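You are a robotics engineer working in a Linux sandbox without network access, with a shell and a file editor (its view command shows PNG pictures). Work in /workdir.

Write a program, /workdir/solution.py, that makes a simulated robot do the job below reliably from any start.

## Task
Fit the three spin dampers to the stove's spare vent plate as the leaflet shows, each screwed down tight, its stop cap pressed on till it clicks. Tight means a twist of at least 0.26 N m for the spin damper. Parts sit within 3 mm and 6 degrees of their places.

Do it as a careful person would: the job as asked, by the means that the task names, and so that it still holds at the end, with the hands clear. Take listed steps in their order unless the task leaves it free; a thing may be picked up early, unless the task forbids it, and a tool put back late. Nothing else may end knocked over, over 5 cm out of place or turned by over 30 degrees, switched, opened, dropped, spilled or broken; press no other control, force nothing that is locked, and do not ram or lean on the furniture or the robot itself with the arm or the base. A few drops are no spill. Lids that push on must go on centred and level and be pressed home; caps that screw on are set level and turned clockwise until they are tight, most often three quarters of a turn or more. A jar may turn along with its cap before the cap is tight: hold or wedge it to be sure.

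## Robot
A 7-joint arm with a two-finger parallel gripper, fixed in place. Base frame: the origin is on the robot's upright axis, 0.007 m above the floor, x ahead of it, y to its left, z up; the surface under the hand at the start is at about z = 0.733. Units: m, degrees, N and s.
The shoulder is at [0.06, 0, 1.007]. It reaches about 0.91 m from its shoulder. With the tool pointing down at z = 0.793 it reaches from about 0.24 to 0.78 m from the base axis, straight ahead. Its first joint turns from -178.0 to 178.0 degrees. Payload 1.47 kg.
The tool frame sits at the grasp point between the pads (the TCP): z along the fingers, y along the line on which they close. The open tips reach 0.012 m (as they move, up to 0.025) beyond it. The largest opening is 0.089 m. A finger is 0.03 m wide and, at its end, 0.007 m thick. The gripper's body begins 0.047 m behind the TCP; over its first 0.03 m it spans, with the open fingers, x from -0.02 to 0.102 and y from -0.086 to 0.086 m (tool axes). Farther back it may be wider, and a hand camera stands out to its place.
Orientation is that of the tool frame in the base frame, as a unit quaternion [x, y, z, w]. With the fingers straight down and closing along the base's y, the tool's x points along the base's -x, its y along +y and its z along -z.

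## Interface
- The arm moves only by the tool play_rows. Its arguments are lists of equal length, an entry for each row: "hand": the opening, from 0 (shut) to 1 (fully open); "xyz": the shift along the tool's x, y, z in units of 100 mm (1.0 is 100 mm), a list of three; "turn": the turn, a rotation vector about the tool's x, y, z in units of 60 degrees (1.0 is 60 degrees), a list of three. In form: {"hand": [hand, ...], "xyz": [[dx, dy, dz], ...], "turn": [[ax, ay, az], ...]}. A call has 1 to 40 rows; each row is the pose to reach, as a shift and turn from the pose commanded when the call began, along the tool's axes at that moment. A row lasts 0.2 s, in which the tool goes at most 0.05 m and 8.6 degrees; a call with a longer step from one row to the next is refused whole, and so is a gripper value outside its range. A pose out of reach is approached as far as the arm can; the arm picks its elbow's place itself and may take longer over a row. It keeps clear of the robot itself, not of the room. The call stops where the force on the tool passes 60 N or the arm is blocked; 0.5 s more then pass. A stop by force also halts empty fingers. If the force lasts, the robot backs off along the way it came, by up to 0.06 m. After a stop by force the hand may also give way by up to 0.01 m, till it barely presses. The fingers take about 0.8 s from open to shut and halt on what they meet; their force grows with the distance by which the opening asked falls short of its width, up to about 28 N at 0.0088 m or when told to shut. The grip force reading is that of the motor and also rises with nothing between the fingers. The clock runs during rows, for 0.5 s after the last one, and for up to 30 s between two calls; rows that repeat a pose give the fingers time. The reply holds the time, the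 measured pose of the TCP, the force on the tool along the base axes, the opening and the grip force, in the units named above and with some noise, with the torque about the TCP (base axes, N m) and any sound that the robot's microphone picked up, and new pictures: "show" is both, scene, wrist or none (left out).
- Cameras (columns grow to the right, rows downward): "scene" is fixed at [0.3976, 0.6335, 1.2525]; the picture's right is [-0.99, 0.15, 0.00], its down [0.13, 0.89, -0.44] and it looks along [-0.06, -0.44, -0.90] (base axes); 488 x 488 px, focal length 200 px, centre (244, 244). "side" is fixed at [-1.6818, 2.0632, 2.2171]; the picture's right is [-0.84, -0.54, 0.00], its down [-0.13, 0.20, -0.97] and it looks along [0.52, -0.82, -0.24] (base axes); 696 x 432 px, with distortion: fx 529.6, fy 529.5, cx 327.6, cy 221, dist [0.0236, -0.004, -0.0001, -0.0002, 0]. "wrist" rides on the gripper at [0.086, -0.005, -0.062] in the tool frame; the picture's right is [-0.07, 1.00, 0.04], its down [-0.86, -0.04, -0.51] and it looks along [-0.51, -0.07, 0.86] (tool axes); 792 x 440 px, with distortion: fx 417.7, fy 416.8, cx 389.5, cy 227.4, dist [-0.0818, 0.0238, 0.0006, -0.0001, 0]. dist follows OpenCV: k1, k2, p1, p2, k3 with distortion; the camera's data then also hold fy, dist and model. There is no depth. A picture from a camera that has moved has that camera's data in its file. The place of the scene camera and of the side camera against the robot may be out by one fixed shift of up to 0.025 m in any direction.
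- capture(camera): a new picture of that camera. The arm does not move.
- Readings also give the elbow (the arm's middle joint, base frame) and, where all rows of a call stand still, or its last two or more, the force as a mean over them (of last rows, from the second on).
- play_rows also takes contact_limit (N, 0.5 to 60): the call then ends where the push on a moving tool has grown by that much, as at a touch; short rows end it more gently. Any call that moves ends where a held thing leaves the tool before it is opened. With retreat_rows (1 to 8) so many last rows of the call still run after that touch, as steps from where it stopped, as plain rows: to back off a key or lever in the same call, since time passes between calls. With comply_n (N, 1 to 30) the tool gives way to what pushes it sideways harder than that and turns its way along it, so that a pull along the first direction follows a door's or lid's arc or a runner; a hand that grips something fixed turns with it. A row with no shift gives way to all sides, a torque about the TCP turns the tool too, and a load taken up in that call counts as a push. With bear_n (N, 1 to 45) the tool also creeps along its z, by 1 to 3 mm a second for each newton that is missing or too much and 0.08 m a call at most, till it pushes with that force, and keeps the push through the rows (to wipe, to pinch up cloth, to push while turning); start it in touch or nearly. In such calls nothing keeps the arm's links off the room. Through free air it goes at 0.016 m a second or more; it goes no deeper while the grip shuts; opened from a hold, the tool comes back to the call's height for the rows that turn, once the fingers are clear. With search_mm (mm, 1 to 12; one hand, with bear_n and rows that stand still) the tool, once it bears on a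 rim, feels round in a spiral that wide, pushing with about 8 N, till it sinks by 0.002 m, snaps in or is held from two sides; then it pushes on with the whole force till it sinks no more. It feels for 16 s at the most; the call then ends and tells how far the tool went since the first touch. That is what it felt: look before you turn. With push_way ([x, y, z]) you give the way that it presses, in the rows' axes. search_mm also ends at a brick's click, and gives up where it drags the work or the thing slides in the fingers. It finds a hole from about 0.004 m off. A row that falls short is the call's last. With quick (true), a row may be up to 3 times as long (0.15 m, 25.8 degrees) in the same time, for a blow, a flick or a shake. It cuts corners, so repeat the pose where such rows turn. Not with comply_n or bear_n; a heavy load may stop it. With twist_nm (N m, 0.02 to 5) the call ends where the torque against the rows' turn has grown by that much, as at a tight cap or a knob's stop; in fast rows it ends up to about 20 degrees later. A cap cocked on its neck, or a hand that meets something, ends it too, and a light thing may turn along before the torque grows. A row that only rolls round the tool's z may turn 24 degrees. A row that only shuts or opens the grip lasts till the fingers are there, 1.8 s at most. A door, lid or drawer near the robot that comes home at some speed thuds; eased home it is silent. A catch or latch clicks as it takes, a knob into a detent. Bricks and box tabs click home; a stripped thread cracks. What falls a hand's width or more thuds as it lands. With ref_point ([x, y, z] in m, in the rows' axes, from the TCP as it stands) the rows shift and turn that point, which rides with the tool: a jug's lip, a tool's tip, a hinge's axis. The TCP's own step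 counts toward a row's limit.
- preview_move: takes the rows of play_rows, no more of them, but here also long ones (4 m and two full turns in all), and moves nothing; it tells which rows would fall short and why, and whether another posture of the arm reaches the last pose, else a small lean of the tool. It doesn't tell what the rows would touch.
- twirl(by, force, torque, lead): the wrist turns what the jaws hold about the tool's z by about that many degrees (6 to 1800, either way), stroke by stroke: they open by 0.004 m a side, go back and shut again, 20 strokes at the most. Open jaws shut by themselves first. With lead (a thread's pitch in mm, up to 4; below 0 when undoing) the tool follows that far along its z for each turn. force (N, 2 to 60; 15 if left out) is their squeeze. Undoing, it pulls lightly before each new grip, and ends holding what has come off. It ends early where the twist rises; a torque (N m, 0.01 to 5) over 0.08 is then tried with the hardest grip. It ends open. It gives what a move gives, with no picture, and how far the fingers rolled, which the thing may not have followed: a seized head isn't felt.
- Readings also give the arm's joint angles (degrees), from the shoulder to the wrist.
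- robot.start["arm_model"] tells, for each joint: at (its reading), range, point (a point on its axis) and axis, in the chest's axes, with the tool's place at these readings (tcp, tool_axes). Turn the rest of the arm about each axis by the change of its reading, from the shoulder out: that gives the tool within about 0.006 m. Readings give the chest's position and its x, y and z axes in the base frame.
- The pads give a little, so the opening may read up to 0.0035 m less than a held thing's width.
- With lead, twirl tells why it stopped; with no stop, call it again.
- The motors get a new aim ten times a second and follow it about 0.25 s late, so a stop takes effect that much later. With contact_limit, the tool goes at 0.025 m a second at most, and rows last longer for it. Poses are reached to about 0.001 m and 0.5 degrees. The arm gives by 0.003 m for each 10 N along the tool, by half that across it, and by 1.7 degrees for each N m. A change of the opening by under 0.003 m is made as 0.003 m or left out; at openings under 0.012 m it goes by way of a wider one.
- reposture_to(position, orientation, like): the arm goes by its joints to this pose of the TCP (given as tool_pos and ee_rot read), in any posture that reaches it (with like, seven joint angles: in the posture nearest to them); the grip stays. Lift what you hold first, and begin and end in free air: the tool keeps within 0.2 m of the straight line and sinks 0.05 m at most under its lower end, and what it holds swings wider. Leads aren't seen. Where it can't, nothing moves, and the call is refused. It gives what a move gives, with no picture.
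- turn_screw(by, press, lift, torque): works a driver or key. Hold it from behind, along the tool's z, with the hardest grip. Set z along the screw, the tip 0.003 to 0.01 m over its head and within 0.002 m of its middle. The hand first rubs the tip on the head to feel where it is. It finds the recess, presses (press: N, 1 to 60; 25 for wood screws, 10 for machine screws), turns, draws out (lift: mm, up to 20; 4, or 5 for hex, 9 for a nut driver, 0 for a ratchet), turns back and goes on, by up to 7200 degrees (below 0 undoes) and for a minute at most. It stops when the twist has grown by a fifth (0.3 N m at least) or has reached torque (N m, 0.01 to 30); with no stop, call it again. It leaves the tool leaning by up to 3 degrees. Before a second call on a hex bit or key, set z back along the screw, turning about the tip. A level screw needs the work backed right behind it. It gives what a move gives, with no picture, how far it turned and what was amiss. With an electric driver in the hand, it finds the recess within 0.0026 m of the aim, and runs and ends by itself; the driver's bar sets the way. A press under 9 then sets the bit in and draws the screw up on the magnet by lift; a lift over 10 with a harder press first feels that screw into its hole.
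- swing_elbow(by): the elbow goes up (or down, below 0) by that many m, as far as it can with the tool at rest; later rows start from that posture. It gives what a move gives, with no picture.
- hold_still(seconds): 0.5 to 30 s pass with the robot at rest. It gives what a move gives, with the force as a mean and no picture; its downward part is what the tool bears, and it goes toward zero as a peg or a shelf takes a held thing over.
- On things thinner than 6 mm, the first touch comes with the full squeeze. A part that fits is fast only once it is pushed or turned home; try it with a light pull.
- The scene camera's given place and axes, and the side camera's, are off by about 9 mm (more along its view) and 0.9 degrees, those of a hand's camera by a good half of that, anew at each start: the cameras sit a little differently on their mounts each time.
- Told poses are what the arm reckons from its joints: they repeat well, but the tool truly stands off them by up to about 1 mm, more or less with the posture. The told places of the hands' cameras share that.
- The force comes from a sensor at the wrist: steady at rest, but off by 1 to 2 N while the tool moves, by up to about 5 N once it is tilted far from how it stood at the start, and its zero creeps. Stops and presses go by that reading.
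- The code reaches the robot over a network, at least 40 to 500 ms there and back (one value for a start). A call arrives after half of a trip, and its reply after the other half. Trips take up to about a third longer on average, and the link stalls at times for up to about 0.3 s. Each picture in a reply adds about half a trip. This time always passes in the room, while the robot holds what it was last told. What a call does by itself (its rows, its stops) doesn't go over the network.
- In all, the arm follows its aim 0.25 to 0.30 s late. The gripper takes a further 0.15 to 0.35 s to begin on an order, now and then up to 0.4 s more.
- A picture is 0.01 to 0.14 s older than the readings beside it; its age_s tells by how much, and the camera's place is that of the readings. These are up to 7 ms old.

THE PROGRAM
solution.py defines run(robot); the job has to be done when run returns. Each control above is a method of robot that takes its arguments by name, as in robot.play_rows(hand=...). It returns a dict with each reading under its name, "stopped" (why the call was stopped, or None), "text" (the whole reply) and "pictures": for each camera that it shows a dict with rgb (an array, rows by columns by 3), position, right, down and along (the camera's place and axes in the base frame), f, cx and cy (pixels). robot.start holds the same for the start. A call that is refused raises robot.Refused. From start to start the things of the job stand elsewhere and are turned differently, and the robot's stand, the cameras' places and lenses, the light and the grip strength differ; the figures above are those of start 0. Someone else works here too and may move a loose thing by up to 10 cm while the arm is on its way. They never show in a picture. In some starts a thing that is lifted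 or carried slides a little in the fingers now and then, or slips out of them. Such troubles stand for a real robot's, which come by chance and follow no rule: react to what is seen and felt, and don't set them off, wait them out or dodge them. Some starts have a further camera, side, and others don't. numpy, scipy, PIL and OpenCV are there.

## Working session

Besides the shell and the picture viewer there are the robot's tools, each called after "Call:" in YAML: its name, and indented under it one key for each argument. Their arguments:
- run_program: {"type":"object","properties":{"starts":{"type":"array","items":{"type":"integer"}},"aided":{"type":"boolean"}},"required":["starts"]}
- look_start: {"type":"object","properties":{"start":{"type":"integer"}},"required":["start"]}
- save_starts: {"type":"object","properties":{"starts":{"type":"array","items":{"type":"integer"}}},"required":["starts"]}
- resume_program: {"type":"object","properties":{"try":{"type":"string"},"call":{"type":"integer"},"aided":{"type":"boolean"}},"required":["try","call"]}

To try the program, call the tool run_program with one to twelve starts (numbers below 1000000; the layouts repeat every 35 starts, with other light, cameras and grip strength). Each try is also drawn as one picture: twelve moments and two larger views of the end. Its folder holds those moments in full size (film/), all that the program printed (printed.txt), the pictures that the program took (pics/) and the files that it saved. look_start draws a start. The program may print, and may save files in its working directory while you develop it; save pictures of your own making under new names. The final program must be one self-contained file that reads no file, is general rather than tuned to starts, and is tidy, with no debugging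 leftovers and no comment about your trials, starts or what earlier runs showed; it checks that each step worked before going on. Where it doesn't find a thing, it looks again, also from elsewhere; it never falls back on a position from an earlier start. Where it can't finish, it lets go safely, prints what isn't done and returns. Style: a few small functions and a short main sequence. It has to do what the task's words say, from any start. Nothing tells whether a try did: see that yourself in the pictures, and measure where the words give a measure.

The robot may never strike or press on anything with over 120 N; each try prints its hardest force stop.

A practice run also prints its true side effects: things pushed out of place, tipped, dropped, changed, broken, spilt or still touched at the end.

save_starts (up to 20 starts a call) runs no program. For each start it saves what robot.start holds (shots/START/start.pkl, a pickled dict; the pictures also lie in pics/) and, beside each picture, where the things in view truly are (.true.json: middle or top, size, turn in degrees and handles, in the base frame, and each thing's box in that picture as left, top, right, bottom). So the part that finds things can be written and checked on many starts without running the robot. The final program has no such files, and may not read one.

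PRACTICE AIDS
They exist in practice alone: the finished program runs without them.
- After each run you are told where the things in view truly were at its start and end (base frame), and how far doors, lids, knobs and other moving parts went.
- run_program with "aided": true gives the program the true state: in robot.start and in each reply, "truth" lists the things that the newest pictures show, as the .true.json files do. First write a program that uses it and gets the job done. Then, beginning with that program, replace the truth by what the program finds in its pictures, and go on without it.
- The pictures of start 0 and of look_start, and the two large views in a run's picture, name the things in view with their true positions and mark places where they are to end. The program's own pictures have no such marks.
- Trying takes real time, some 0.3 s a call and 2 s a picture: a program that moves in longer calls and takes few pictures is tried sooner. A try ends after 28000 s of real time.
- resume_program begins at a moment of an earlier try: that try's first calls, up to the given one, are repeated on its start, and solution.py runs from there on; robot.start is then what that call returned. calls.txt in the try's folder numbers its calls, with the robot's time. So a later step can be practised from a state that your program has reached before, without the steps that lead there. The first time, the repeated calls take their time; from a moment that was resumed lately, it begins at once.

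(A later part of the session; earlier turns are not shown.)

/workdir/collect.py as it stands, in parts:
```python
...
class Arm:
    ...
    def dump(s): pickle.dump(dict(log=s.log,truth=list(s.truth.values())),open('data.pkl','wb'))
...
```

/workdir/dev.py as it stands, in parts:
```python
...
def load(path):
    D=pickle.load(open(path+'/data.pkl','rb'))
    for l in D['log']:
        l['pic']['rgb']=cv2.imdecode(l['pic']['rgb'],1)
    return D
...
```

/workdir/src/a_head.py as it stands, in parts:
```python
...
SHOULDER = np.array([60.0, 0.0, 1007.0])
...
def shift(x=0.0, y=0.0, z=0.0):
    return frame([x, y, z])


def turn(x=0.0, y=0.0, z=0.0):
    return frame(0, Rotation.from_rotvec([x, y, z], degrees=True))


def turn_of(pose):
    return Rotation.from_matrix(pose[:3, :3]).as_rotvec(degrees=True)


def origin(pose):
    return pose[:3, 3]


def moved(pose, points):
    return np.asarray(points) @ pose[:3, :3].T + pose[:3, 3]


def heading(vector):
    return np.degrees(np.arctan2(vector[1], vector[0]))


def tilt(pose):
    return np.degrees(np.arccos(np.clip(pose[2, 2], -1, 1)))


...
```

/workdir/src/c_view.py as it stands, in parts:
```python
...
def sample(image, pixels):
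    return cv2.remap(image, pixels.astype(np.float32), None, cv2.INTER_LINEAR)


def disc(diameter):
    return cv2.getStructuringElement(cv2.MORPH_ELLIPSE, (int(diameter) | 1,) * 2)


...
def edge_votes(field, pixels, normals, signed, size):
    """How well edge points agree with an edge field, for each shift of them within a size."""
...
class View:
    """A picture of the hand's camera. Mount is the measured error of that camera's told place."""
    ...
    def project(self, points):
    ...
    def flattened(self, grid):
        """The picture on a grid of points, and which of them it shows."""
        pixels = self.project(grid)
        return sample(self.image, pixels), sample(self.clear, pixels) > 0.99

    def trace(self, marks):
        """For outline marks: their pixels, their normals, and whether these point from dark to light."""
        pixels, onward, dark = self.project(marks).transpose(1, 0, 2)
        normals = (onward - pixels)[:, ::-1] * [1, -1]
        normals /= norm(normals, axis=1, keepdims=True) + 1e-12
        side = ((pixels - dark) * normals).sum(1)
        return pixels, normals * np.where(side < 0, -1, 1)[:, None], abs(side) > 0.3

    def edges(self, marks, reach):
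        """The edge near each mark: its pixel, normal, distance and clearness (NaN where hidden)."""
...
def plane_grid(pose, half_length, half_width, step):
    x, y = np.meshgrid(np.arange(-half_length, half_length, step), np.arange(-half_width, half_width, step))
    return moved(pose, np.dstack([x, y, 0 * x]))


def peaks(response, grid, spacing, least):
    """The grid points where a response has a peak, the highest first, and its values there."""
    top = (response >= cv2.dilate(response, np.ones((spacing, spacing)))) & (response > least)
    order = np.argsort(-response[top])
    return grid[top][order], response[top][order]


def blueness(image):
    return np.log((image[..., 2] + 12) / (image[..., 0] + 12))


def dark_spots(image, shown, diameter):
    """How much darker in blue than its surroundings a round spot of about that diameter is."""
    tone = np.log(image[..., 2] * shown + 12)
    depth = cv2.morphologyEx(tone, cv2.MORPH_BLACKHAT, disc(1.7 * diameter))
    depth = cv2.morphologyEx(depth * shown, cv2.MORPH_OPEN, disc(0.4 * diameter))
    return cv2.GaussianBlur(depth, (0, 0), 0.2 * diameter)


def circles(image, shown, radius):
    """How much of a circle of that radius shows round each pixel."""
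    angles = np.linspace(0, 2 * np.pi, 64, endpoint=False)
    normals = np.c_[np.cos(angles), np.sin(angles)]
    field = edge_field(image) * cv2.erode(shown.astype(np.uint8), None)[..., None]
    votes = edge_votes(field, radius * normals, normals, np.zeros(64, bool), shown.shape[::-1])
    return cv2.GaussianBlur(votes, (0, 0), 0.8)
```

```bash
cd /workdir
cat > src/d_fit.py <<'E'
# ---------------------------------------------------------------- outlines
# An outline is an array of marks. A mark is three points: one on an edge, the next one along
# that edge, and one on its dark side (the first again where either side may be the darker).

def circle(radius, z=0.0, count=24, dark=False):
    angles = np.linspace(0, 2 * np.pi, count, endpoint=False)[:, None] + [0, 0.01, 0]
    radii = np.array([radius, radius, 0 if dark else radius])
    return np.stack([radii * np.cos(angles), radii * np.sin(angles), z + 0 * angles], -1)


def line(start, end, count=5):
    shares = (np.arange(count)[:, None] + 0.5) / count + [0, 0.001, 0]
    return start + shares[..., None] * np.subtract(end, start)


def rectangle(x, y, z, corner, count):
    half = np.vstack([line([corner - x, y, z], [x - corner, y, z], 2 * count),
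                      line([x, corner - y, z], [x, y - corner, z], count)])
    return np.vstack([half, moved(turn(z=180), half)])


def turned_outline(profile, eye):
    """What an eye sees of a convex turned part, given as (radius, height) from its foot's middle up."""
    profile, marks = np.array(profile, float), []
    outward = np.diff(profile, axis=0)[:, ::-1] * [1, -1]
    middle = [0, 0, profile[-1, 1] / 2]
    for i, (radius, z) in enumerate(profile[1:-1]):
        rim = circle(radius, z, int(3.5 * radius))
        facing = np.c_[rim[:, 0, :2] @ eye[:2] / radius - radius, eye[2] - rim[:, 0, 2]] @ outward[i:i + 2].T > 0
        rim[facing[:, 0] != facing[:, 1], 2] = middle
        marks.append(rim[facing.any(1)])
        across, up = outward[i + 1]
        grazing = (across * radius - up * (eye[2] - z)) / (across * norm(eye[:2]) + 1e-9)
        for side in (-1, 1) if abs(grazing) < 1 else ():
            flank = line([radius, 0, z], np.insert(profile[i + 2], 1, 0), int(0.5 * across) + 1)
            flank[:, 2] = middle
            marks.append(moved(turn(z=heading(eye) + side * np.degrees(np.arccos(grazing))), flank))
    return np.vstack(marks)


def screen_outline(eye):
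    return np.vstack([circle(34, 1.5, 48), circle(9, 11), circle(4.25, 11, dark=True)])


def collar_outline(eye):
    bore = [circle(4.25, z, 16) for z, seen in ((0, eye[2] < -20), (10, eye[2] > 30)) if seen]
    return np.vstack([turned_outline([(0, 0), (8.5, 0), (8.5, 10), (0, 10)], eye), *bore])


def damper_outline(eye):
    wing = np.vstack([line([11, side, 33], [23, side, 33]) for side in (-2.6, 2.6)])
    wings = [moved(turn(z=angle), wing) for angle in range(0, 360, 90)]
    return np.vstack([circle(42, 7.5, 48), circle(9.5, 33), circle(4.15, 33, dark=True), *wings])


def cap_outline(eye):
    bore = [circle(4.1, 0, 16, dark=True)] if eye[2] < -20 else []
    return np.vstack([turned_outline([(0, 0), (8, 0), (8, 13), (4, 17), (0, 17)], eye), *bore])


STUDS = np.array([[-105.0, 0, 0], [105.0, 0, 0], [0.0, 0, 0]])
VENTS = np.array([stud + 21 * turn(z=angle)[:3, 0] for angle in (90, 210, 330) for stud in STUDS])


def vents_outline(eye):
    return np.vstack([circle(10.4, 0, 16, dark=True) + vent for vent in VENTS])


def plate_outline(eye):
    return np.vstack([circle(41, 4) + stud for stud in STUDS] + [rectangle(160, 50, 0, 12, 10)])


# ---------------------------------------------------------------- fitting outlines to pictures

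def marks_for(outline, pose, view):
    return moved(pose, outline(origin(inv(pose) @ view.pose)))


def agreement(outline, pose, views):
    """The share of an outline that the pictures bear out."""
    found = [view.edges(marks_for(outline, pose, view), 2.5) for view in views]
    shares = np.concatenate([clearness * np.exp(-0.5 * distance ** 2) for _, _, distance, clearness in found])
    return np.nansum(shares) / max(np.isfinite(shares).sum(), 0.3 * len(shares))


def roughly_matched(view, marks, reach):
    """Like View.edges, but with all marks shifted together to where they fit best."""
    pixels, normals, signed = view.trace(marks)
    votes = edge_votes(view.field, pixels - reach, normals, signed, (2 * reach + 1,) * 2)
    return pixels + cv2.minMaxLoc(votes)[3] - reach, normals, None, np.ones(len(marks))


def refine(outline, place, doubts, views, reaches=(4, 3, 2, 2)):
    """The numbers for which the pose place(numbers) lays an outline on the edges in the pictures."""
    numbers = np.zeros(len(doubts))
    for reach in reaches:
        pose, pairs = place(numbers), []
        for view in views:
            marks = marks_for(outline, pose, view)
            pixels, normals, _, clearness = view.edges(marks, reach) if reach < 15 else roughly_matched(view, marks, reach)
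            pairs.append((view, moved(inv(pose), marks[:, 0]), pixels, normals * np.nan_to_num(clearness)[:, None]))

        def misfit(trial):
            pose = place(trial)
            return np.concatenate([((view.project(moved(pose, points)) - pixels) * normals).sum(1)
                                   for view, points, pixels, normals in pairs] + [trial / doubts])

        numbers = least_squares(misfit, numbers, loss="cauchy", f_scale=reach / 5, x_scale=doubts, max_nfev=8).x
    return numbers


def best_shifts(outline, poses, views, span):
    """The poses, each shifted within a span to where it fits the pictures best; the best come first."""
    steps = np.linspace(-span, span, 33)
    offsets = np.stack(np.meshgrid(steps, steps, steps), -1).reshape(33, -1, 3)
    centre, ranked = origin(poses[0]), []
    shifts = [view.project(centre + offsets) - view.project(centre) for view in views]
    for pose in poses:
        total = 0
        for view, pixel_shifts in zip(views, shifts):
            reach = min(int(abs(pixel_shifts).max()) + 1, 60)
            pixels, normals, signed = view.trace(marks_for(outline, pose, view))
            votes = edge_votes(view.field, pixels - reach, normals, signed, (2 * reach + 1,) * 2)
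            total = total + sample(votes, pixel_shifts + reach)
        ranked.append((total.max(), shift(*offsets.reshape(-1, 3)[total.argmax()]) @ pose))
    return [pose for _, pose in sorted(ranked, key=lambda entry: -entry[0])]


def match_pattern(response, grid, pattern):
    """The pose and scale that lay a flat pattern of points on peaks of a response, and how well."""
    points = peaks(response, grid, 7, 0.05)[0][:60]
    axes = np.linalg.pinv([grid[0, 1] - grid[0, 0], grid[1, 0] - grid[0, 0]])
    best = (None, None, 0)
    for first, second in product(points, points):
        scale = norm(second - first) / norm(pattern[1] - pattern[0])
        if 0.85 < scale < 1.15:
            pose = shift(*first) @ turn(z=heading(second - first)) @ shift(*-scale * pattern[0])
            values = sample(response, (moved(pose, scale * pattern) - grid[0, 0])[None] @ axes)
            best = max(best, (pose, scale, (values.mean() + values.min()) / 2), key=lambda entry: entry[2])
    return best


# ---------------------------------------------------------------- the parts

@dataclass(frozen=True)
class Kind:
    name: str
    outline: callable
    radius: float
    height: float
    tilts: tuple     # how it may lie
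    spins: tuple = (0,)


SCREEN = Kind("spark screen", screen_outline, 34, 11, (0, 10, 20))
COLLAR = Kind("brass collar", collar_outline, 8.5, 10, (0, 45, 90))
DAMPER = Kind("spin damper", damper_outline, 42, 33, (0, 10), tuple(range(0, 90, 9)))
CAP = Kind("stop cap", cap_outline, 8, 17, (0, 45, 90, 135, 180))


def locate(kind, scale, point, views, span=16):
    """The pose of a part whose middle is near a point, and how well the pictures agree with it."""
    body = np.diag([scale, scale, scale, 1]) @ shift(z=-kind.height / 2)
    guesses = [shift(*point) @ turn(*angle * turn(z=way)[:3, 0]) @ turn(z=spin) @ body for angle in kind.tilts
               for way in range(0, 360, 360 if angle % 180 == 0 else 60 if angle < 30 else 30) for spin in kind.spins]
    fits = [settle(kind, guess, views) for guess in best_shifts(kind.outline, guesses, views, span)[:4]]
    return max(fits, key=lambda fit: fit[1])


def settle(kind, guess, views):
    def place(numbers):
        middle = shift(z=kind.height / 2)
        return guess @ middle @ shift(*numbers[:3]) @ turn(*numbers[3:]) @ inv(middle)

    pose = place(refine(kind.outline, place, [5, 5, 5, 20, 20, 20][:6 if kind is DAMPER else 5], views))
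    return pose, agreement(kind.outline, pose, views)


E
cat > lab.py <<'E'
import pickle,time,glob,os
exec(''.join(open(f).read() for f in sorted(glob.glob('src/[a-w]_*.py'))))
np.set_printoptions(suppress=True,precision=1,linewidth=200)
SETS=sorted(glob.glob('runs/01[34]_start*'),key=lambda p:int(p.split('start')[1]))
KIND={k.name:k for k in (SCREEN,COLLAR,DAMPER,CAP)}
def load(p): return pickle.load(open(p+'/data.pkl','rb'))
def view(l): return View({**l['pic'],'rgb':cv2.imdecode(l['pic']['rgb'],1)},l['tool'],l['width'])
def save(im,n='a.png'): cv2.imwrite('pics/'+n,np.ascontiguousarray(np.clip(im,0,255).astype(np.uint8)[...,::-1]))
def tile(ims,n):
    ims=list(ims)
    while len(ims)%n: ims.append(ims[0]*0)
    return np.vstack([np.hstack(ims[i:i+n]) for i in range(0,len(ims),n)])
def crop(v,point,mm,marks=None,size=200,text=''):
    c=v.project(point); k=size/(mm*v.lens['f']/norm(origin(v.pose)-point))
    im=cv2.warpAffine((255*(v.image/255)**.7).astype(np.uint8),np.c_[np.eye(2)*k,size/2-c*k],(size,size),flags=cv2.INTER_CUBIC)
    if marks is not None:
        for u in (v.project(marks[:,0])-c)*k+size/2: cv2.circle(im,tuple(map(int,np.round(u*4))),4,(255,0,0),-1,cv2.LINE_AA,2)
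    cv2.putText(im,text,(2,12),0,.4,(255,255,0),1); return im
def S(s): return np.diag([s,s,s,1])
def thing(T,n): return [t for t in T if t['name']==n]
def cal(p):
    plate,s,View.mount=pickle.load(open(p+'/cal.pkl','rb')); return plate,s
E
cat > t_cal.py <<'E'
exec(open('lab.py').read())
for p in SETS:
    D=load(p); View.mount=np.eye(4); V=[view(l) for l in D['log'][:6]]; t0=time.time()
    pl=thing(D['truth'],'vent plate')[0]; s0=pl['size'][0]/.34; true=np.r_[pl['centre'][:2],pl['foot_top_z'][0]+.026*s0]*1000
    grid=plane_grid(shift(60,0,777)@turn(z=heading(origin(V[0].pose)-SHOULDER)-90)@shift(y=600),500,260,2)
    rough,s,q=match_pattern(dark_spots(*V[0].flattened(grid),10),grid,VENTS)
    def place(n):
        View.mount=shift(*n[5:8])@turn(*n[8:]); return rough@shift(*n[:3])@turn(z=n[3])@S(s+n[4])
    n=refine(vents_outline,place,[30,30,30,10,.1,10,10,10,2,2,2],V,(50,20,8,4,2,2)); P=place(n)
    print(p[-7:],'q %.2f'%q,origin(rough)-true,'->',origin(P)-true,'s %.3f %.3f'%(s+n[4],s0),n[5:],np.array([agreement(vents_outline,P,[v]) for v in V])*10,round(time.time()-t0,1))
    pickle.dump((P@inv(S(s+n[4])),s+n[4],View.mount),open(p+'/cal.pkl','wb'))
E
python t_cal.py
```

```text
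_start0 q 0.56 [-1.5  3.9  7.2] -> [1.1 0.1 1. ] s 0.952 0.953 [-1.   0.2 -0.4 -0.3  0.1 -0.5] [8.9 9.2 8.9 8.9 9.4 9.2] 0.4
_start1 q 0.48 [5.  1.8 4.8] -> [-0.1  0.2 -0.2] s 0.967 0.971 [-6.3 -1.  -0.5 -0.2 -0.   0.2] [9.  9.3 9.5 8.8 9.4 9.5] 0.4
_start5 q 0.59 [ 3.2  3.5 -9.2] -> [ 0.  -0.4  0.4] s 0.968 0.968 [ 2.5 -2.1 -5.2 -0.4 -0.1  0.2] [9.4 9.6 9.7 9.2 9.7 9.6] 0.4
_start7 q 0.32 [-65.9  95.2  -9.9] -> [-72.2  86.1   1.3] s 1.068 1.074 [-2.7 -1.4  8.4 -0.2  0.8 -1. ] [6.5 9.6 7.1 8.1 7.8 7.7] 0.4
_start8 q 0.66 [-9.2  6.6 -2.5] -> [-0.1 -0.9 -0. ] s 0.934 0.944 [ 6.6 -2.1  1.2  0.4  0.2  0.1] [9.5 9.3 9.1 8.9 9.7 9.6] 0.4
start12 q 0.58 [ 5.8  5.5 -9.5] -> [ 0.   0.4 -0.3] s 1.016 1.018 [ 1.8  2.4 -1.7 -0.2 -0.1  0.2] [9.1 9.3 9.6 8.7 9.7 9.5] 0.4
start15 q 0.60 [ 9.5 -9.2 -2.4] -> [ 0.3 -0.5 -0.5] s 0.970 0.976 [-5.   0.7  4.2  0.3 -0.9  0.3] [9.5 9.3 9.5 8.9 9.6 9.5] 0.4
start17 q 0.41 [3.1 0.7 4.8] -> [-0.2  0.6  1.3] s 0.966 0.971 [-1.7  0.2  0.4  0.1  0.1 -0. ] [9.  9.  8.9 8.8 8.8 9.4] 0.4
start18 q 0.64 [-3.1  8.5 -6.8] -> [ 0.  -1.6  0.2] s 0.991 0.991 [ 7.1 -5.  -0.9 -0.2  0.1  0.4] [9.2 9.  9.1 9.  9.5 9.5] 0.4
start20 q 0.28 [-4.3 10.9  1.7] -> [-2.3 -2.4 14.1] s 0.826 1.050 [10.5  2.3 29.5  0.1 -2.4  3.4] [3.1 3.6 3.9 3.5 2.3 5.8] 0.5
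start22 q 0.36 [ 4.7  2.4 -8.5] -> [ 0.5 -0.4  0.4] s 1.056 1.056 [ 2.4 -0.  -9.4  0.  -0.4  0.4] [9.1 8.9 9.  8.6 9.1 9.2] 0.4
start26 q 0.57 [10.7  7.8  6.9] -> [-0.2 -0.3  0. ] s 1.080 1.079 [ 2.8  5.5  9.5  0.1  0.8 -0.1] [9.4 9.5 9.7 8.8 8.8 9.5] 0.4
start33 q 0.60 [  1.5  -0.6 -11.2] -> [ 0.8 -0.3 -0.1] s 1.047 1.047 [ 1.9  0.2 -9.9  0.4 -0.3  0.1] [9.5 9.2 9.2 9.1 9.5 9.6] 0.4
```

```bash
cd /workdir && python - <<'E'
exec(open('lab.py').read())
ims=[]
for p in ('runs/014_start7','runs/013_start20','runs/014_start22'):
    v=view(load(p)['log'][0])
    grid=plane_grid(shift(60,0,777)@turn(z=heading(origin(v.pose)-SHOULDER)-90)@shift(y=600),500,260,2)
    im,sh=v.flattened(grid); r=dark_spots(im,sh,10); print(match_pattern(r,grid,VENTS)[1:])
    ims+=[im[::-1]*sh[::-1,:,None],np.dstack([r[::-1]*300]*3)]
save(tile(ims,2))
E
```

```text
(np.float64(1.0994948334980428), np.float32(0.31714013))
(np.float64(0.9979570969470274), np.float32(0.27556902))
(np.float64(1.0434983894999017), np.float32(0.3604316))
```

View /workdir/pics/a.png

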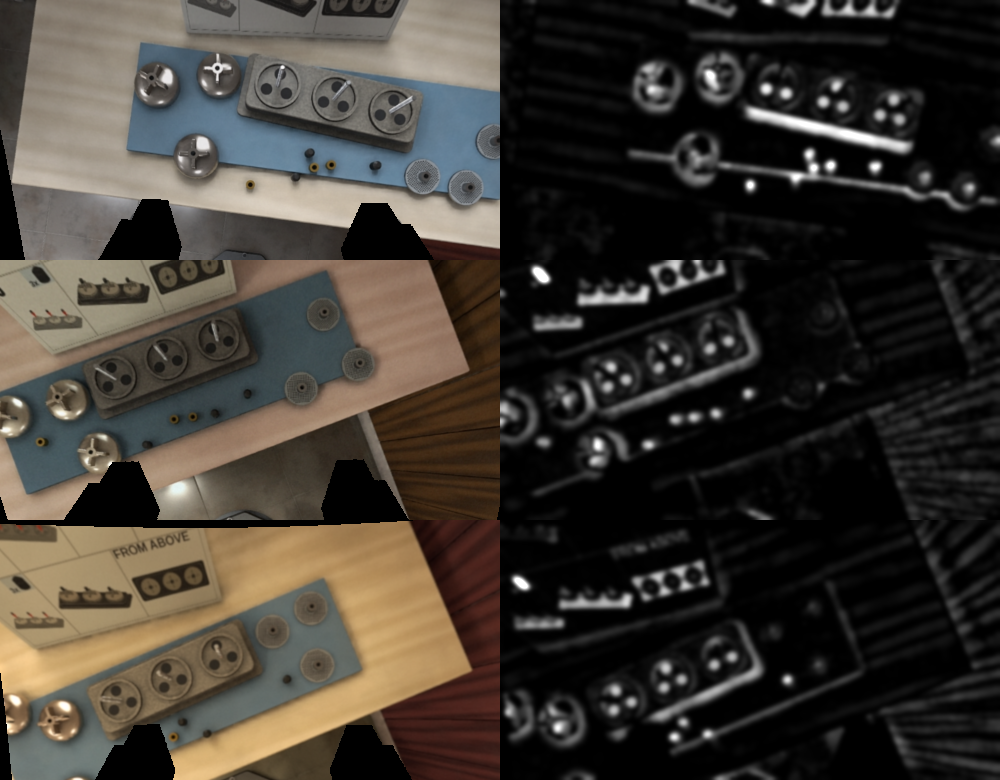

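```bash
cd /workdir && python - <<'E'
s=open('src/c_view.py').read()
s=s.replace('''def circles(image, shown, radius):
    """How much of a circle of that radius shows round each pixel."""''','''def circles(image, shown, radius, dark):
    """How much of a circle of that radius, a dark one if so asked, shows round each pixel."""''').replace("np.zeros(64, bool)","np.full(64, dark)")
open('src/c_view.py','w').write(s)
s=open('src/d_fit.py').read()
s=s.replace("(90, 210, 330)","(210, 330, 90)")
open('src/d_fit.py','w').write(s)
E
cat > t_cal.py <<'E'
exec(open('lab.py').read())
for p in SETS:
    D=load(p); View.mount=np.eye(4); V=[view(l) for l in D['log'][:9]]; t0=time.time()
    pl=thing(D['truth'],'vent plate')[0]; s0=pl['size'][0]/.34; true=np.r_[pl['centre'][:2],pl['foot_top_z'][0]+.026*s0]*1000
    grid=plane_grid(shift(60,0,777)@turn(z=heading(origin(V[0].pose)-SHOULDER)-90)@shift(y=600),500,260,1.5)
    rough,s,q=match_pattern(circles(*V[0].flattened(grid),7,True),grid,VENTS)
    P=rough@S(s)
    for U in (V[:1],V[:1]+V[6:],V):
        P0,M0=P,View.mount
        def place(n):
            View.mount=M0@shift(*n[5:8])@turn(*n[8:]); return P0@shift(*n[:3])@turn(z=n[3])@S(1+n[4])
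        n=refine(vents_outline,place,[30,30,30,10,.1,5,5,5,.5,.5,.5],U,(45,8,4,2,2) if len(U)>1 else (4,2)); P=place(n)
    s=norm(P[:3,0])
    print(p[-7:],'q %.2f'%q,origin(rough)-true,'->',origin(P)-true,'s %.3f %.3f'%(s,s0),origin(View.mount),turn_of(View.mount),np.array([agreement(vents_outline,P,[v]) for v in V])*10,round(time.time()-t0,1))
    pickle.dump((P@inv(S(s)),s,View.mount),open(p+'/cal.pkl','wb'))
E
python t_cal.py
```

```text
_start0 q 0.53 [-2.4  1.5  7.2] -> [1.3 0.2 0.5] s 0.958 0.953 [-0.9  0.2 -1.5] [-0.3  0.1 -0.4] [8.9 9.2 9.1 8.8 9.3 9.  8.9 9.1 9. ] 0.6
_start1 q 0.51 [ 3.9 -1.7  4.8] -> [ 0.   0.2 -0.5] s 0.971 0.971 [-6.3 -1.  -1. ] [-0.1 -0.1  0.3] [9.  9.3 9.5 8.8 9.3 9.5 9.4 9.4 9.5] 0.6
_start5 q 0.54 [ 0.9  3.5 -9.2] -> [ 0.  -0.4  0.3] s 0.968 0.968 [ 2.6 -1.9 -5.3] [-0.3 -0.1  0.1] [9.4 9.6 9.7 9.1 9.7 9.5 9.5 9.4 9.6] 0.6
_start7 q 0.62 [ 4.8  1.6 -9.9] -> [0.1 0.2 0.9] s 1.075 1.074 [-2.2 -0.9  7.6] [-0.   0.6 -0.5] [9.4 9.5 9.2 8.3 9.5 8.  9.8 9.5 9.5] 0.6
_start8 q 0.75 [-9.   5.8 -2.5] -> [ 0.  -0.9 -0.5] s 0.941 0.944 [ 6.6 -2.3  0.2] [0.3 0.3 0.2] [9.2 9.4 9.1 8.8 9.7 9.6 9.4 9.2 9.7] 0.6
start12 q 0.70 [ 3.9  5.5 -9.5] -> [ 0.   0.4 -0.4] s 1.016 1.018 [ 1.6  2.4 -1.6] [-0.2 -0.1  0.4] [9.1 9.3 9.5 8.4 9.7 9.3 9.2 9.5 9.5] 0.5
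start15 q 0.76 [  8.8 -10.1  -2.4] -> [ 0.4 -0.4 -0.9] s 0.975 0.976 [-5.   0.9  3.5] [ 0.4 -0.9  0.2] [9.5 9.3 9.5 8.9 9.5 9.5 9.5 9.5 9.7] 0.6
start17 q 0.69 [-1.  -1.2  4.8] -> [-0.1  0.7  0.8] s 0.971 0.971 [-1.7  0.4 -0.4] [ 0.2  0.1 -0.2] [9.  9.  8.9 8.8 8.8 9.3 9.3 8.9 9.4] 0.5
start18 q 0.77 [-4.2  8.8 -6.8] -> [-0.1 -1.6  0.5] s 0.987 0.991 [ 7.3 -5.  -0.3] [-0.2  0.   0.5] [9.2 9.  9.1 9.  9.4 9.4 9.4 9.4 9.5] 0.5
start20 q 0.46 [-7.2  3.2  1.7] -> [-0.1 -0.5 -0.6] s 1.050 1.050 [ 2.4  0.4 -2.4] [0.1 0.5 0.5] [8.9 9.5 9.4 9.2 9.6 9.6 9.4 9.5 9.7] 0.5
start22 q 0.73 [ 1.2 -2.2 -8.5] -> [ 0.4 -0.3  0.6] s 1.054 1.056 [ 2.5 -0.2 -9.1] [-0.  -0.5  0.4] [9.1 9.1 8.8 8.6 9.1 9.2 9.2 9.1 9.3] 0.6
start26 q 0.64 [6.9 7.5 6.9] -> [-0.2 -0.3  0. ] s 1.079 1.079 [2.9 5.9 9.7] [ 0.2  0.8 -0.3] [9.4 9.3 9.6 8.7 8.4 9.6 9.6 9.3 9.8] 0.5
start33 q 0.78 [  0.2  -1.6 -11.2] -> [ 0.8 -0.3 -0.1] s 1.047 1.047 [ 2.2  0.5 -9.8] [ 0.5 -0.3  0. ] [9.2 9.2 9.2 9.1 9.5 9.5 9.4 9.2 9.6] 0.5
```

```bash
cd /workdir
cat > t_loc.py <<'E'
exec(open('lab.py').read())
rng=np.random.default_rng(0); ims=[]; stat={}
for p in SETS:
    D=load(p); plate,s=cal(p); L=D['log']; out=[]
    for k in range(9,len(L),3):
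        name,c=L[k]['tag']; kind=KIND[name]; V=[view(l) for l in L[k:k+3]]
        now=[t for t in thing(L[k+2]['truth'],name) if norm(np.subtract(t['centre'],c))<.005]
        if not now: print(p,name,'moved'); continue
        t=now[0]; true=np.multiply(c,1000); t0=time.time()
        P,q=locate(kind,s,true+rng.uniform(-7,7,3),V)
        mid=moved(P,[0,0,kind.height/2]); ti=tilt(P@inv(S(s))); tt=t['tilt']
        if kind is COLLAR: ti=min(ti,180-ti); tt=min(tt,180-tt)
        stat.setdefault(name,[]).append([*(mid-true),ti-tt,q*100,time.time()-t0]); out.append((k,name,P,q))
        if norm(mid-true)>2.5 or abs(ti-tt)>4 or q<.45 or tt>30:
            print(p[-7:],name,mid-true,'tilt',round(ti),tt,'q %.2f'%q)
            ims+=[crop(v,mid,3.2*kind.radius*s+6,marks_for(kind.outline,P,v),160,p[-2:]) for v in V]
    pickle.dump(out,open(p+'/parts.pkl','wb'))
for n,a in stat.items(): print(n,np.median(a,0),np.std(a,0),np.min(a,0)[4])
save(tile(ims[:81],9))
E
python t_loc.py
```

```text
_start1 stop cap [ 0.1  0.3 -0.7] tilt 90 90 q 0.80
_start5 brass collar [ 0.2 -0.7  0.8] tilt 47 47 q 0.79
_start8 stop cap [-0.5 -1.3 -2.5] tilt 130 88 q 0.51
_start8 brass collar [ 0.6 -1.1 -0.9] tilt 90 90 q 0.79
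start12 stop cap [-0.5  0.2 -0.7] tilt 179 180 q 0.87
start15 brass collar [-0.3 -0.2 -0.4] tilt 89 90 q 0.82
start17 stop cap [ 0.1  0.6 -0.1] tilt 89 88 q 0.81
start18 stop cap [-0.1 -1.4 -1. ] tilt 89 88 q 0.76
start22 brass collar [ 0.1 -0.3 -0.8] tilt 90 90 q 0.73
start33 stop cap [ 0.1 -0.2 -0. ] tilt 135 135 q 0.85
start33 brass collar [ 0.6 -0.2 -0.4] tilt 90 90 q 0.81
spark screen [-0.  -0.3  0.4  0.3 86.1  0.3] [0.6 0.6 0.5 0.3 6.2 0. ] 69.62858614622854
stop cap [-0.  -0.1 -0.3  0.4 79.6  0.4] [0.5 0.6 0.6 6.6 6.1 0. ] 50.95832544890159
brass collar [-0.  -0.2 -0.2  0.5 88.3  0.3] [0.5 0.5 0.5 0.5 4.5 0. ] 73.0835249139793
spin damper [ 0.1 -0.1 -0.6  0.4 70.8  0.6] [0.6 0.6 0.5 0.8 3.5 0.1] 63.912579530499194
```

View /workdir/pics/a.png

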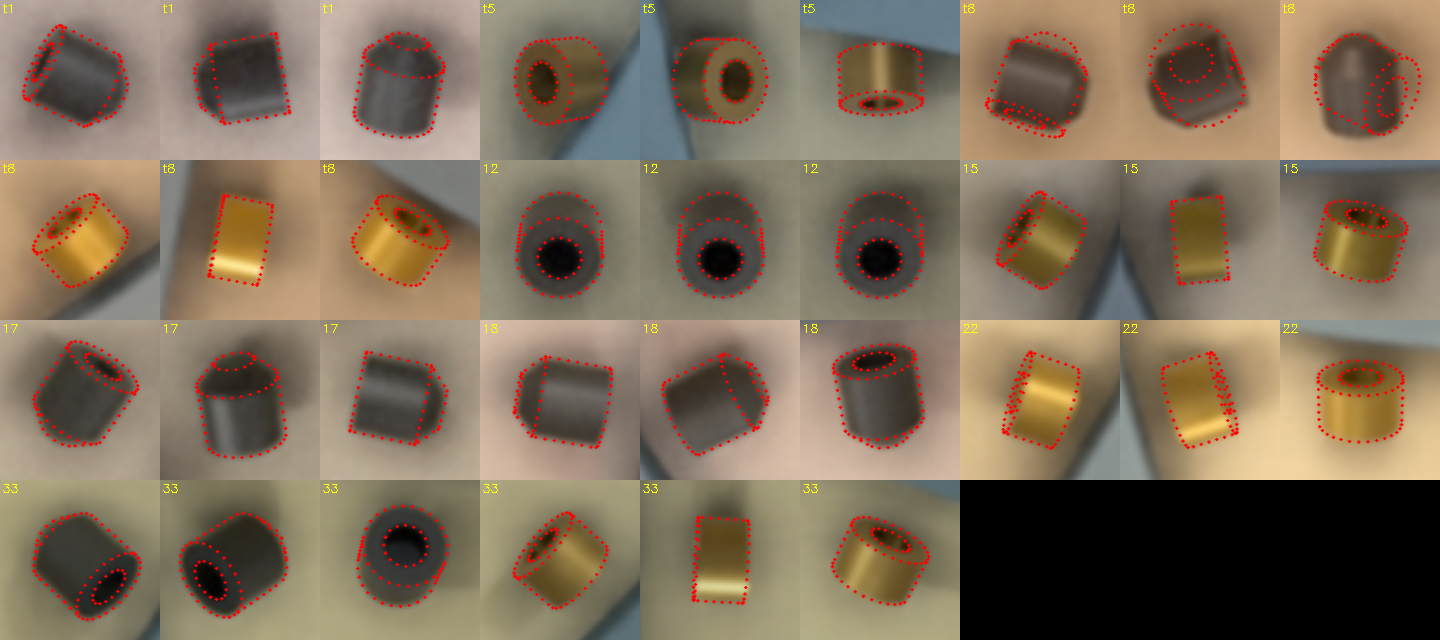

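```bash
cd /workdir && sed -i 's/best_shifts(kind.outline, guesses, views, span)\[:4\]/best_shifts(kind.outline, guesses, views, span)[:20]/' src/d_fit.py && python t_loc.py | tail -13 | grep -v collar; cat > t_plate.py <<'E'
exec(open('lab.py').read())
ims=[]
for p in (SETS[2],SETS[6]):
    D=load(p); plate,s=cal(p); V=[view(l) for l in D['log'][1:9]]
    for v in (V[0],V[4]):
        im=cv2.resize((255*(v.image/255)**.7).astype(np.uint8),None,fx=1,fy=1)
        m=np.vstack([plate_outline(0),rectangle(170,60,-26,12,10)]+[circle(3.1,60,8)+q for q in STUDS])
        for u in v.project(moved(plate@S(s),m[:,0])): cv2.circle(im,tuple(map(int,np.round(u*4))),4,(255,0,0),-1,cv2.LINE_AA,2)
        ims.append(im)
save(tile(ims,2))
E
python t_plate.py
```

```text
_start8 stop cap [ 0.2 -0.9 -0.6] tilt 88 88 q 0.78
start12 stop cap [-0.5  0.2 -0.7] tilt 179 180 q 0.87
start17 stop cap [ 0.1  0.6 -0.1] tilt 89 88 q 0.81
start18 stop cap [-0.1 -1.4 -1. ] tilt 89 88 q 0.76
start33 stop cap [ 0.1 -0.2 -0. ] tilt 135 135 q 0.85
spark screen [-0.  -0.3  0.4  0.3 86.1  0.6] [0.6 0.6 0.5 0.3 6.2 0. ] 69.6900990655153
stop cap [ 0.  -0.1 -0.3  0.4 79.6  1. ] [0.5 0.5 0.5 0.3 4.  0. ] 67.8669378727013
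spin damper [ 0.1 -0.1 -0.6  0.4 70.8  1.4] [0.6 0.6 0.5 0.8 3.5 0.1] 63.912579530499194
```

View /workdir/pics/a.png

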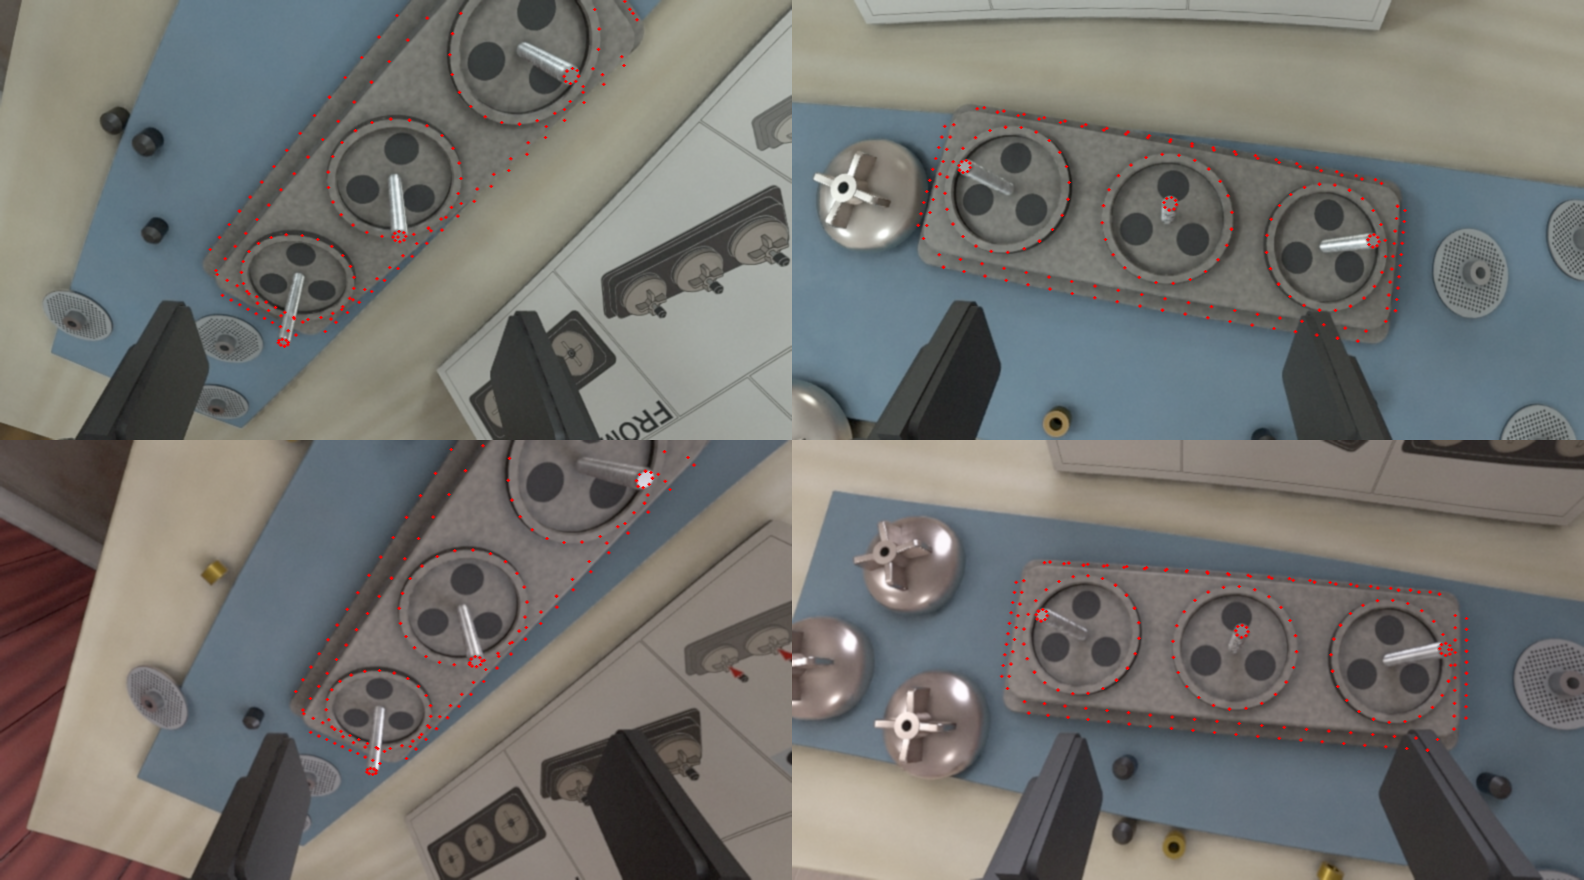

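```bash
cd /workdir
cat > t_plate.py <<'E'
exec(open('lab.py').read())
A=[];B=[]
for p in SETS:
    D=load(p); plate,s=cal(p); V=[view(l) for l in D['log'][1:9]]; P=plate@S(s)
    f=lambda n:P@shift(z=n[2])@np.diag([1+n[0]/156,1+n[1]/50,1,1]); o=lambda e:rectangle(156,50,0,12,10)
    n=refine(o,f,[9,9,9],V,(4,3,2,2)); a=[*n,agreement(o,f(n),V)*10]
    for r in (41,36):
        best=max((agreement(lambda e:np.vstack([circle(r+dr,z)+q for q in STUDS]),P,V[:5])*10,r+dr,z) for dr in np.arange(-1,1.1,.5) for z in np.arange(3,5.1,.5)); a+=best
    A.append(a)
print(np.median(A,0),np.std(A,0))
E
python t_plate.py
cat > t_surv.py <<'E'
exec(open('lab.py').read())
for p in SETS:
    D=load(p); plate,s=cal(p); V=[view(l) for l in D['log'][6:9]]; t0=time.time()
    base=plate@shift(0,-50,-26*s); grid=plane_grid(base,560,240,2)
    F=[v.flattened(grid) for v in V]; n=sum(f[1]*1 for f in F); blue=sum(blueness(f[0])*f[1] for f in F)/np.maximum(n,1)
    hi=np.percentile(blue[n>0],88); lo=np.percentile(blue[n>0],35)
    m=cv2.morphologyEx(((blue>(.6*hi+.4*lo))&(n>0)).astype(np.uint8),cv2.MORPH_OPEN,disc(7))
    c=max(cv2.findContours(m,cv2.RETR_EXTERNAL,cv2.CHAIN_APPROX_NONE)[0],key=cv2.contourArea)[:,0]
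    (x,y),size,ang=cv2.minAreaRect(grid[c[:,1],c[:,0],:2].astype(np.float32))
    if size[0]<size[1]: size=size[::-1]; ang+=90
    B=shift(x,y,base[2,3])@turn(z=ang); half=np.array(size)/2
    f=lambda n:B@shift(*n[:2])@turn(z=n[2])@np.diag([*1+n[3:]/half,1,1]); o=lambda e:rectangle(*half,0,5,20)
    k=refine(o,f,[9,9,2,9,9],V,(8,4,2,2)); tb=thing(D['truth'],'damper parts board')[0]
    print(p[-7:],'%.2f %.2f'%(hi,lo),k,(origin(f(k))-np.multiply(tb['centre'],1000))[:2],2*(half+k[3:])-np.multiply(tb['size'][:2],1000),'q %.2f'%agreement(o,f(k),V),tb['size'],round(s,2))
    parts=pickle.load(open(p+'/parts.pkl','rb'))
    print('     z',np.sort([P[2,3]-base[2,3] for _,n,P,q in parts if tilt(P@inv(S(s)))<2]))
    pickle.dump((B@shift(*k[:2])@turn(z=k[2]),half+k[3:]),open(p+'/board.pkl','wb'))
E
python t_surv.py
```

```text
[ 0.3 -1.8 -1.1  8.2  8.  41.   4.5  8.  36.   3.5] [0.2 0.1 0.3 0.3 0.5 0.  0.1 0.4 0.1 0.2]
_start0 0.34 -0.16 [-0.  -0.8 -0.1  1.1  0. ] [ 1.1 -0.4] [2.8 0.2] q 0.80 [0.771, 0.213, 0.012] 0.96
     z [-12.4 -12.3 -12.   -0.5  -0.5  -0.5   0.    0.3   0.4   0.4]
_start1 0.26 -0.21 [ 0.1 -0.7  0.   1.   0.3] [-0.3  0.2] [-1.3  0.1] q 0.78 [0.771, 0.228, 0.011] 0.97
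     z [-10.7  -1.8  -0.4  -0.4  -0.1  -0.    0.    0.    0.3   0.3]
_start5 0.35 -0.16 [ 0.3 -1.1 -0.1 -0.1 -0.7] [-0.9 -0.3] [-1.9 -1.3] q 0.77 [0.745, 0.221, 0.011] 0.97
     z [-11.6 -11.4  -0.8  -0.7  -0.2  -0.1  -0.1  -0.1   0.1   0.2]
_start7 0.35 -0.14 [ 0.7 -1.2 -0.   0.5 -1. ] [-0.2  1.5] [-1.  -1.9] q 0.80 [0.775, 0.221, 0.012] 1.07
     z [-12.3 -12.2  -1.2  -1.1  -0.9  -0.8  -0.7  -0.7  -0.6  -0.5  -0.4  -0. ]
_start8 -0.04 -0.58 [ 0.6 -1.  -0.   1.2 -0.2] [ 0.2 -0.6] [-3.3 -1.7] q 0.71 [0.731, 0.214, 0.012] 0.94
     z [-1.2 -0.8 -0.   0.   0.1  0.1  0.3]
start12 0.25 -0.20 [-0.  -1.  -0.   0.1 -0.7] [-0.6  0.4] [-2.3 -1.8] q 0.73 [0.777, 0.216, 0.012] 1.02
     z [-12.1 -12.1 -11.7  -0.4  -0.3  -0.3   0.2   0.2   0.3]
start15 0.25 -0.22 [ 0.5 -0.8 -0.   0.7 -0.4] [ 0.4 -0.2] [-2.9 -2.5] q 0.82 [0.741, 0.213, 0.011] 0.97
     z [-11.8 -11.7 -11.   -0.7  -0.7  -0.6  -0.2  -0.1  -0.    0.1]
start17 0.21 -0.26 [-0.4  0.2 -0.2 -0.2  1.4] [-1.2  0.8] [-0.4 -0.6] q 0.72 [0.726, 0.22, 0.012] 0.97
     z [-12.4  -1.   -0.7  -0.5  -0.5  -0.4  -0.2  -0.2]
start18 0.17 -0.29 [ 0.3 -0.1 -0.1  0.9  0.8] [-0.8 -1.4] [-3.1 -0.4] q 0.79 [0.749, 0.213, 0.012] 0.99
     z [-12.1 -11.4  -1.   -0.8  -0.4  -0.4  -0.3  -0.1  -0.1   0.1]
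start20 0.19 -0.32 [0.1 0.6 0.  1.3 1.3] [-0.6  0. ] [-2.3 -0.5] q 0.82 [0.769, 0.225, 0.012] 1.05
     z [-0.4 -0.4 -0.3 -0.2 -0.1 -0.1 -0.  -0.   0.   0.3  0.4  0.4]
start22 0.03 -0.54 [ 0.3 -0.7 -0.1  0.7 -0.3] [ 0.6 -0.2] [-3. -3.] q 0.80 [0.776, 0.213, 0.011] 1.05
     z [-12.5  -1.1  -0.9  -0.8  -0.7  -0.7  -0.6  -0.2  -0.1  -0. ]
start26 0.33 -0.23 [ 0.5 -0.3  0.   0.5 -0.4] [-0.8 -0.4] [-2.  -1.8] q 0.73 [0.739, 0.217, 0.012] 1.08
     z [-11.4  -0.8  -0.4  -0.3   0.1   0.1   0.1   0.3   0.3   0.4   0.4   0.4]
start33 0.29 -0.36 [-0.5 -0.1 -0.  -0.1  0.8] [0.3 0.2] [-2.5 -0.8] q 0.71 [0.741, 0.22, 0.011] 1.05
     z [-11.3  -0.8  -0.6  -0.6  -0.4  -0.4   0.1   0.2   0.2]
```

```bash
cd /workdir
sed -i 's/circle(41, 4) + stud for stud in STUDS\] + \[rectangle(160, 50, 0, 12, 10)/circle(41, 4.5) + stud for stud in STUDS] + [rectangle(156.3, 48.2, -1.1, 12, 10)/' src/d_fit.py
cat > t_cand.py <<'E'
exec(open('lab.py').read())
H={SCREEN:1.5,DAMPER:7.5,COLLAR:5,CAP:7}
for p in SETS:
    D=load(p); plate,s=cal(p); V=[view(l) for l in D['log'][6:9]]; B,half=pickle.load(open(p+'/board.pkl','rb'))
    parts=[(n,moved(P,[0,0,KIND[n].height/2])) for _,n,P,q in pickle.load(open(p+'/parts.pkl','rb'))]; out=[]; t0=time.time()
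    for kind in (SCREEN,DAMPER,COLLAR,CAP):
        R=[]
        for z in (-11.5,-5,0):
            grid=plane_grid(B@shift(0,-40,z+H[kind]*s),half[0]+150,half[1]+130,1.5); F=[v.flattened(grid) for v in V]
            w=[cv2.erode(f[1].astype(np.uint8),np.ones((int(kind.radius),)*2))/norm(grid-origin(v.pose),axis=2)**4 for f,v in zip(F,V)]
            R.append(sum(circles(*f,kind.radius*s/1.5,kind.radius<10)*k for f,k in zip(F,w))/(sum(w)+1e-20))
        pts,val=peaks(np.max(R,0),grid,int(kind.radius*1.6)|1,.1); o=''
        for q,v in list(zip(pts,val))[:5 if kind.radius>10 else 9]:
            n,c=min(parts,key=lambda t:norm((t[1]-q)[:2])); d=norm((c-q)[:2]); pl=abs(moved(inv(plate),q)[:2])<[175*s,65*s]
            o+=({'spark screen':'S','spin damper':'D','brass collar':'B','stop cap':'C'}[n] if d<7 else 'i' if d<KIND[n].radius*s+8 else 'p' if pl.all() else 'x')+'%d '%(v*100)
        out.append(o)
    print(p[-2:],'|'.join(out[:2]+out[3:]),round(time.time()-t0))
E
python t_cand.py
```

```text
t0 S86 S85 S77 i58 i47 |D81 D70 p61 p61 p56 |B95 B87 C83 C83 C82 B76 i73 i64 i64  2
t1 S86 S84 S64 D50 D50 |D78 D77 D62 p61 p60 |C81 C81 B80 B77 B74 C74 i65 i64 i54  2
t5 S84 S81 S79 D51 i47 |D82 D71 D65 p65 p62 |B81 C78 C75 B75 B71 C68 x63 i61 i56  2
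t7 S79 S78 S77 D53 i50 |D75 D73 D73 p60 p57 |B87 B84 B83 C76 C70 S63 p60 i59 p58  2
t8 S84 S69 i58 i47 D44 |D80 p59 p58 D57 p52 |B84 B82 B74 C73 C72 i68 C62 i62 i61  1
12 S81 S81 S80 D44 p44 |D78 p63 p62 D60 p55 |C91 B83 C83 B79 B71 C64 x59 i57 x57  2
15 S84 S82 S67 i43 i43 |D77 D75 D72 p58 p57 |B89 C81 B80 C79 B75 x68 i60 i56 i56  2
17 S81 S70 S60 i48 i43 |D73 D63 D58 p56 p55 |B90 B89 B87 C78 C77 S76 C73 i70 i68  1
18 S87 S81 i77 i57 i46 |D77 D74 D74 p64 p62 |B86 B84 C81 C79 B79 C69 i61 S57 i55  2
20 S85 S74 S70 i50 p47 |D85 D77 D74 p64 p61 |B81 C78 B78 B77 i67 C66 C63 i59 i56  2
22 S77 S74 S74 i50 p41 |D79 D73 D61 p58 p58 |B96 B91 C85 B83 C80 C78 x63 p57 i56  2
26 S84 S83 S83 p50 i48 |D79 D74 p71 p69 D65 |B92 B91 B91 C76 C71 C62 x55 x52 i52  2
33 S90 S89 S89 i49 p46 |D83 D73 p65 D65 p62 |B85 C82 B81 B78 C75 C71 x64 i62 i58  2
```

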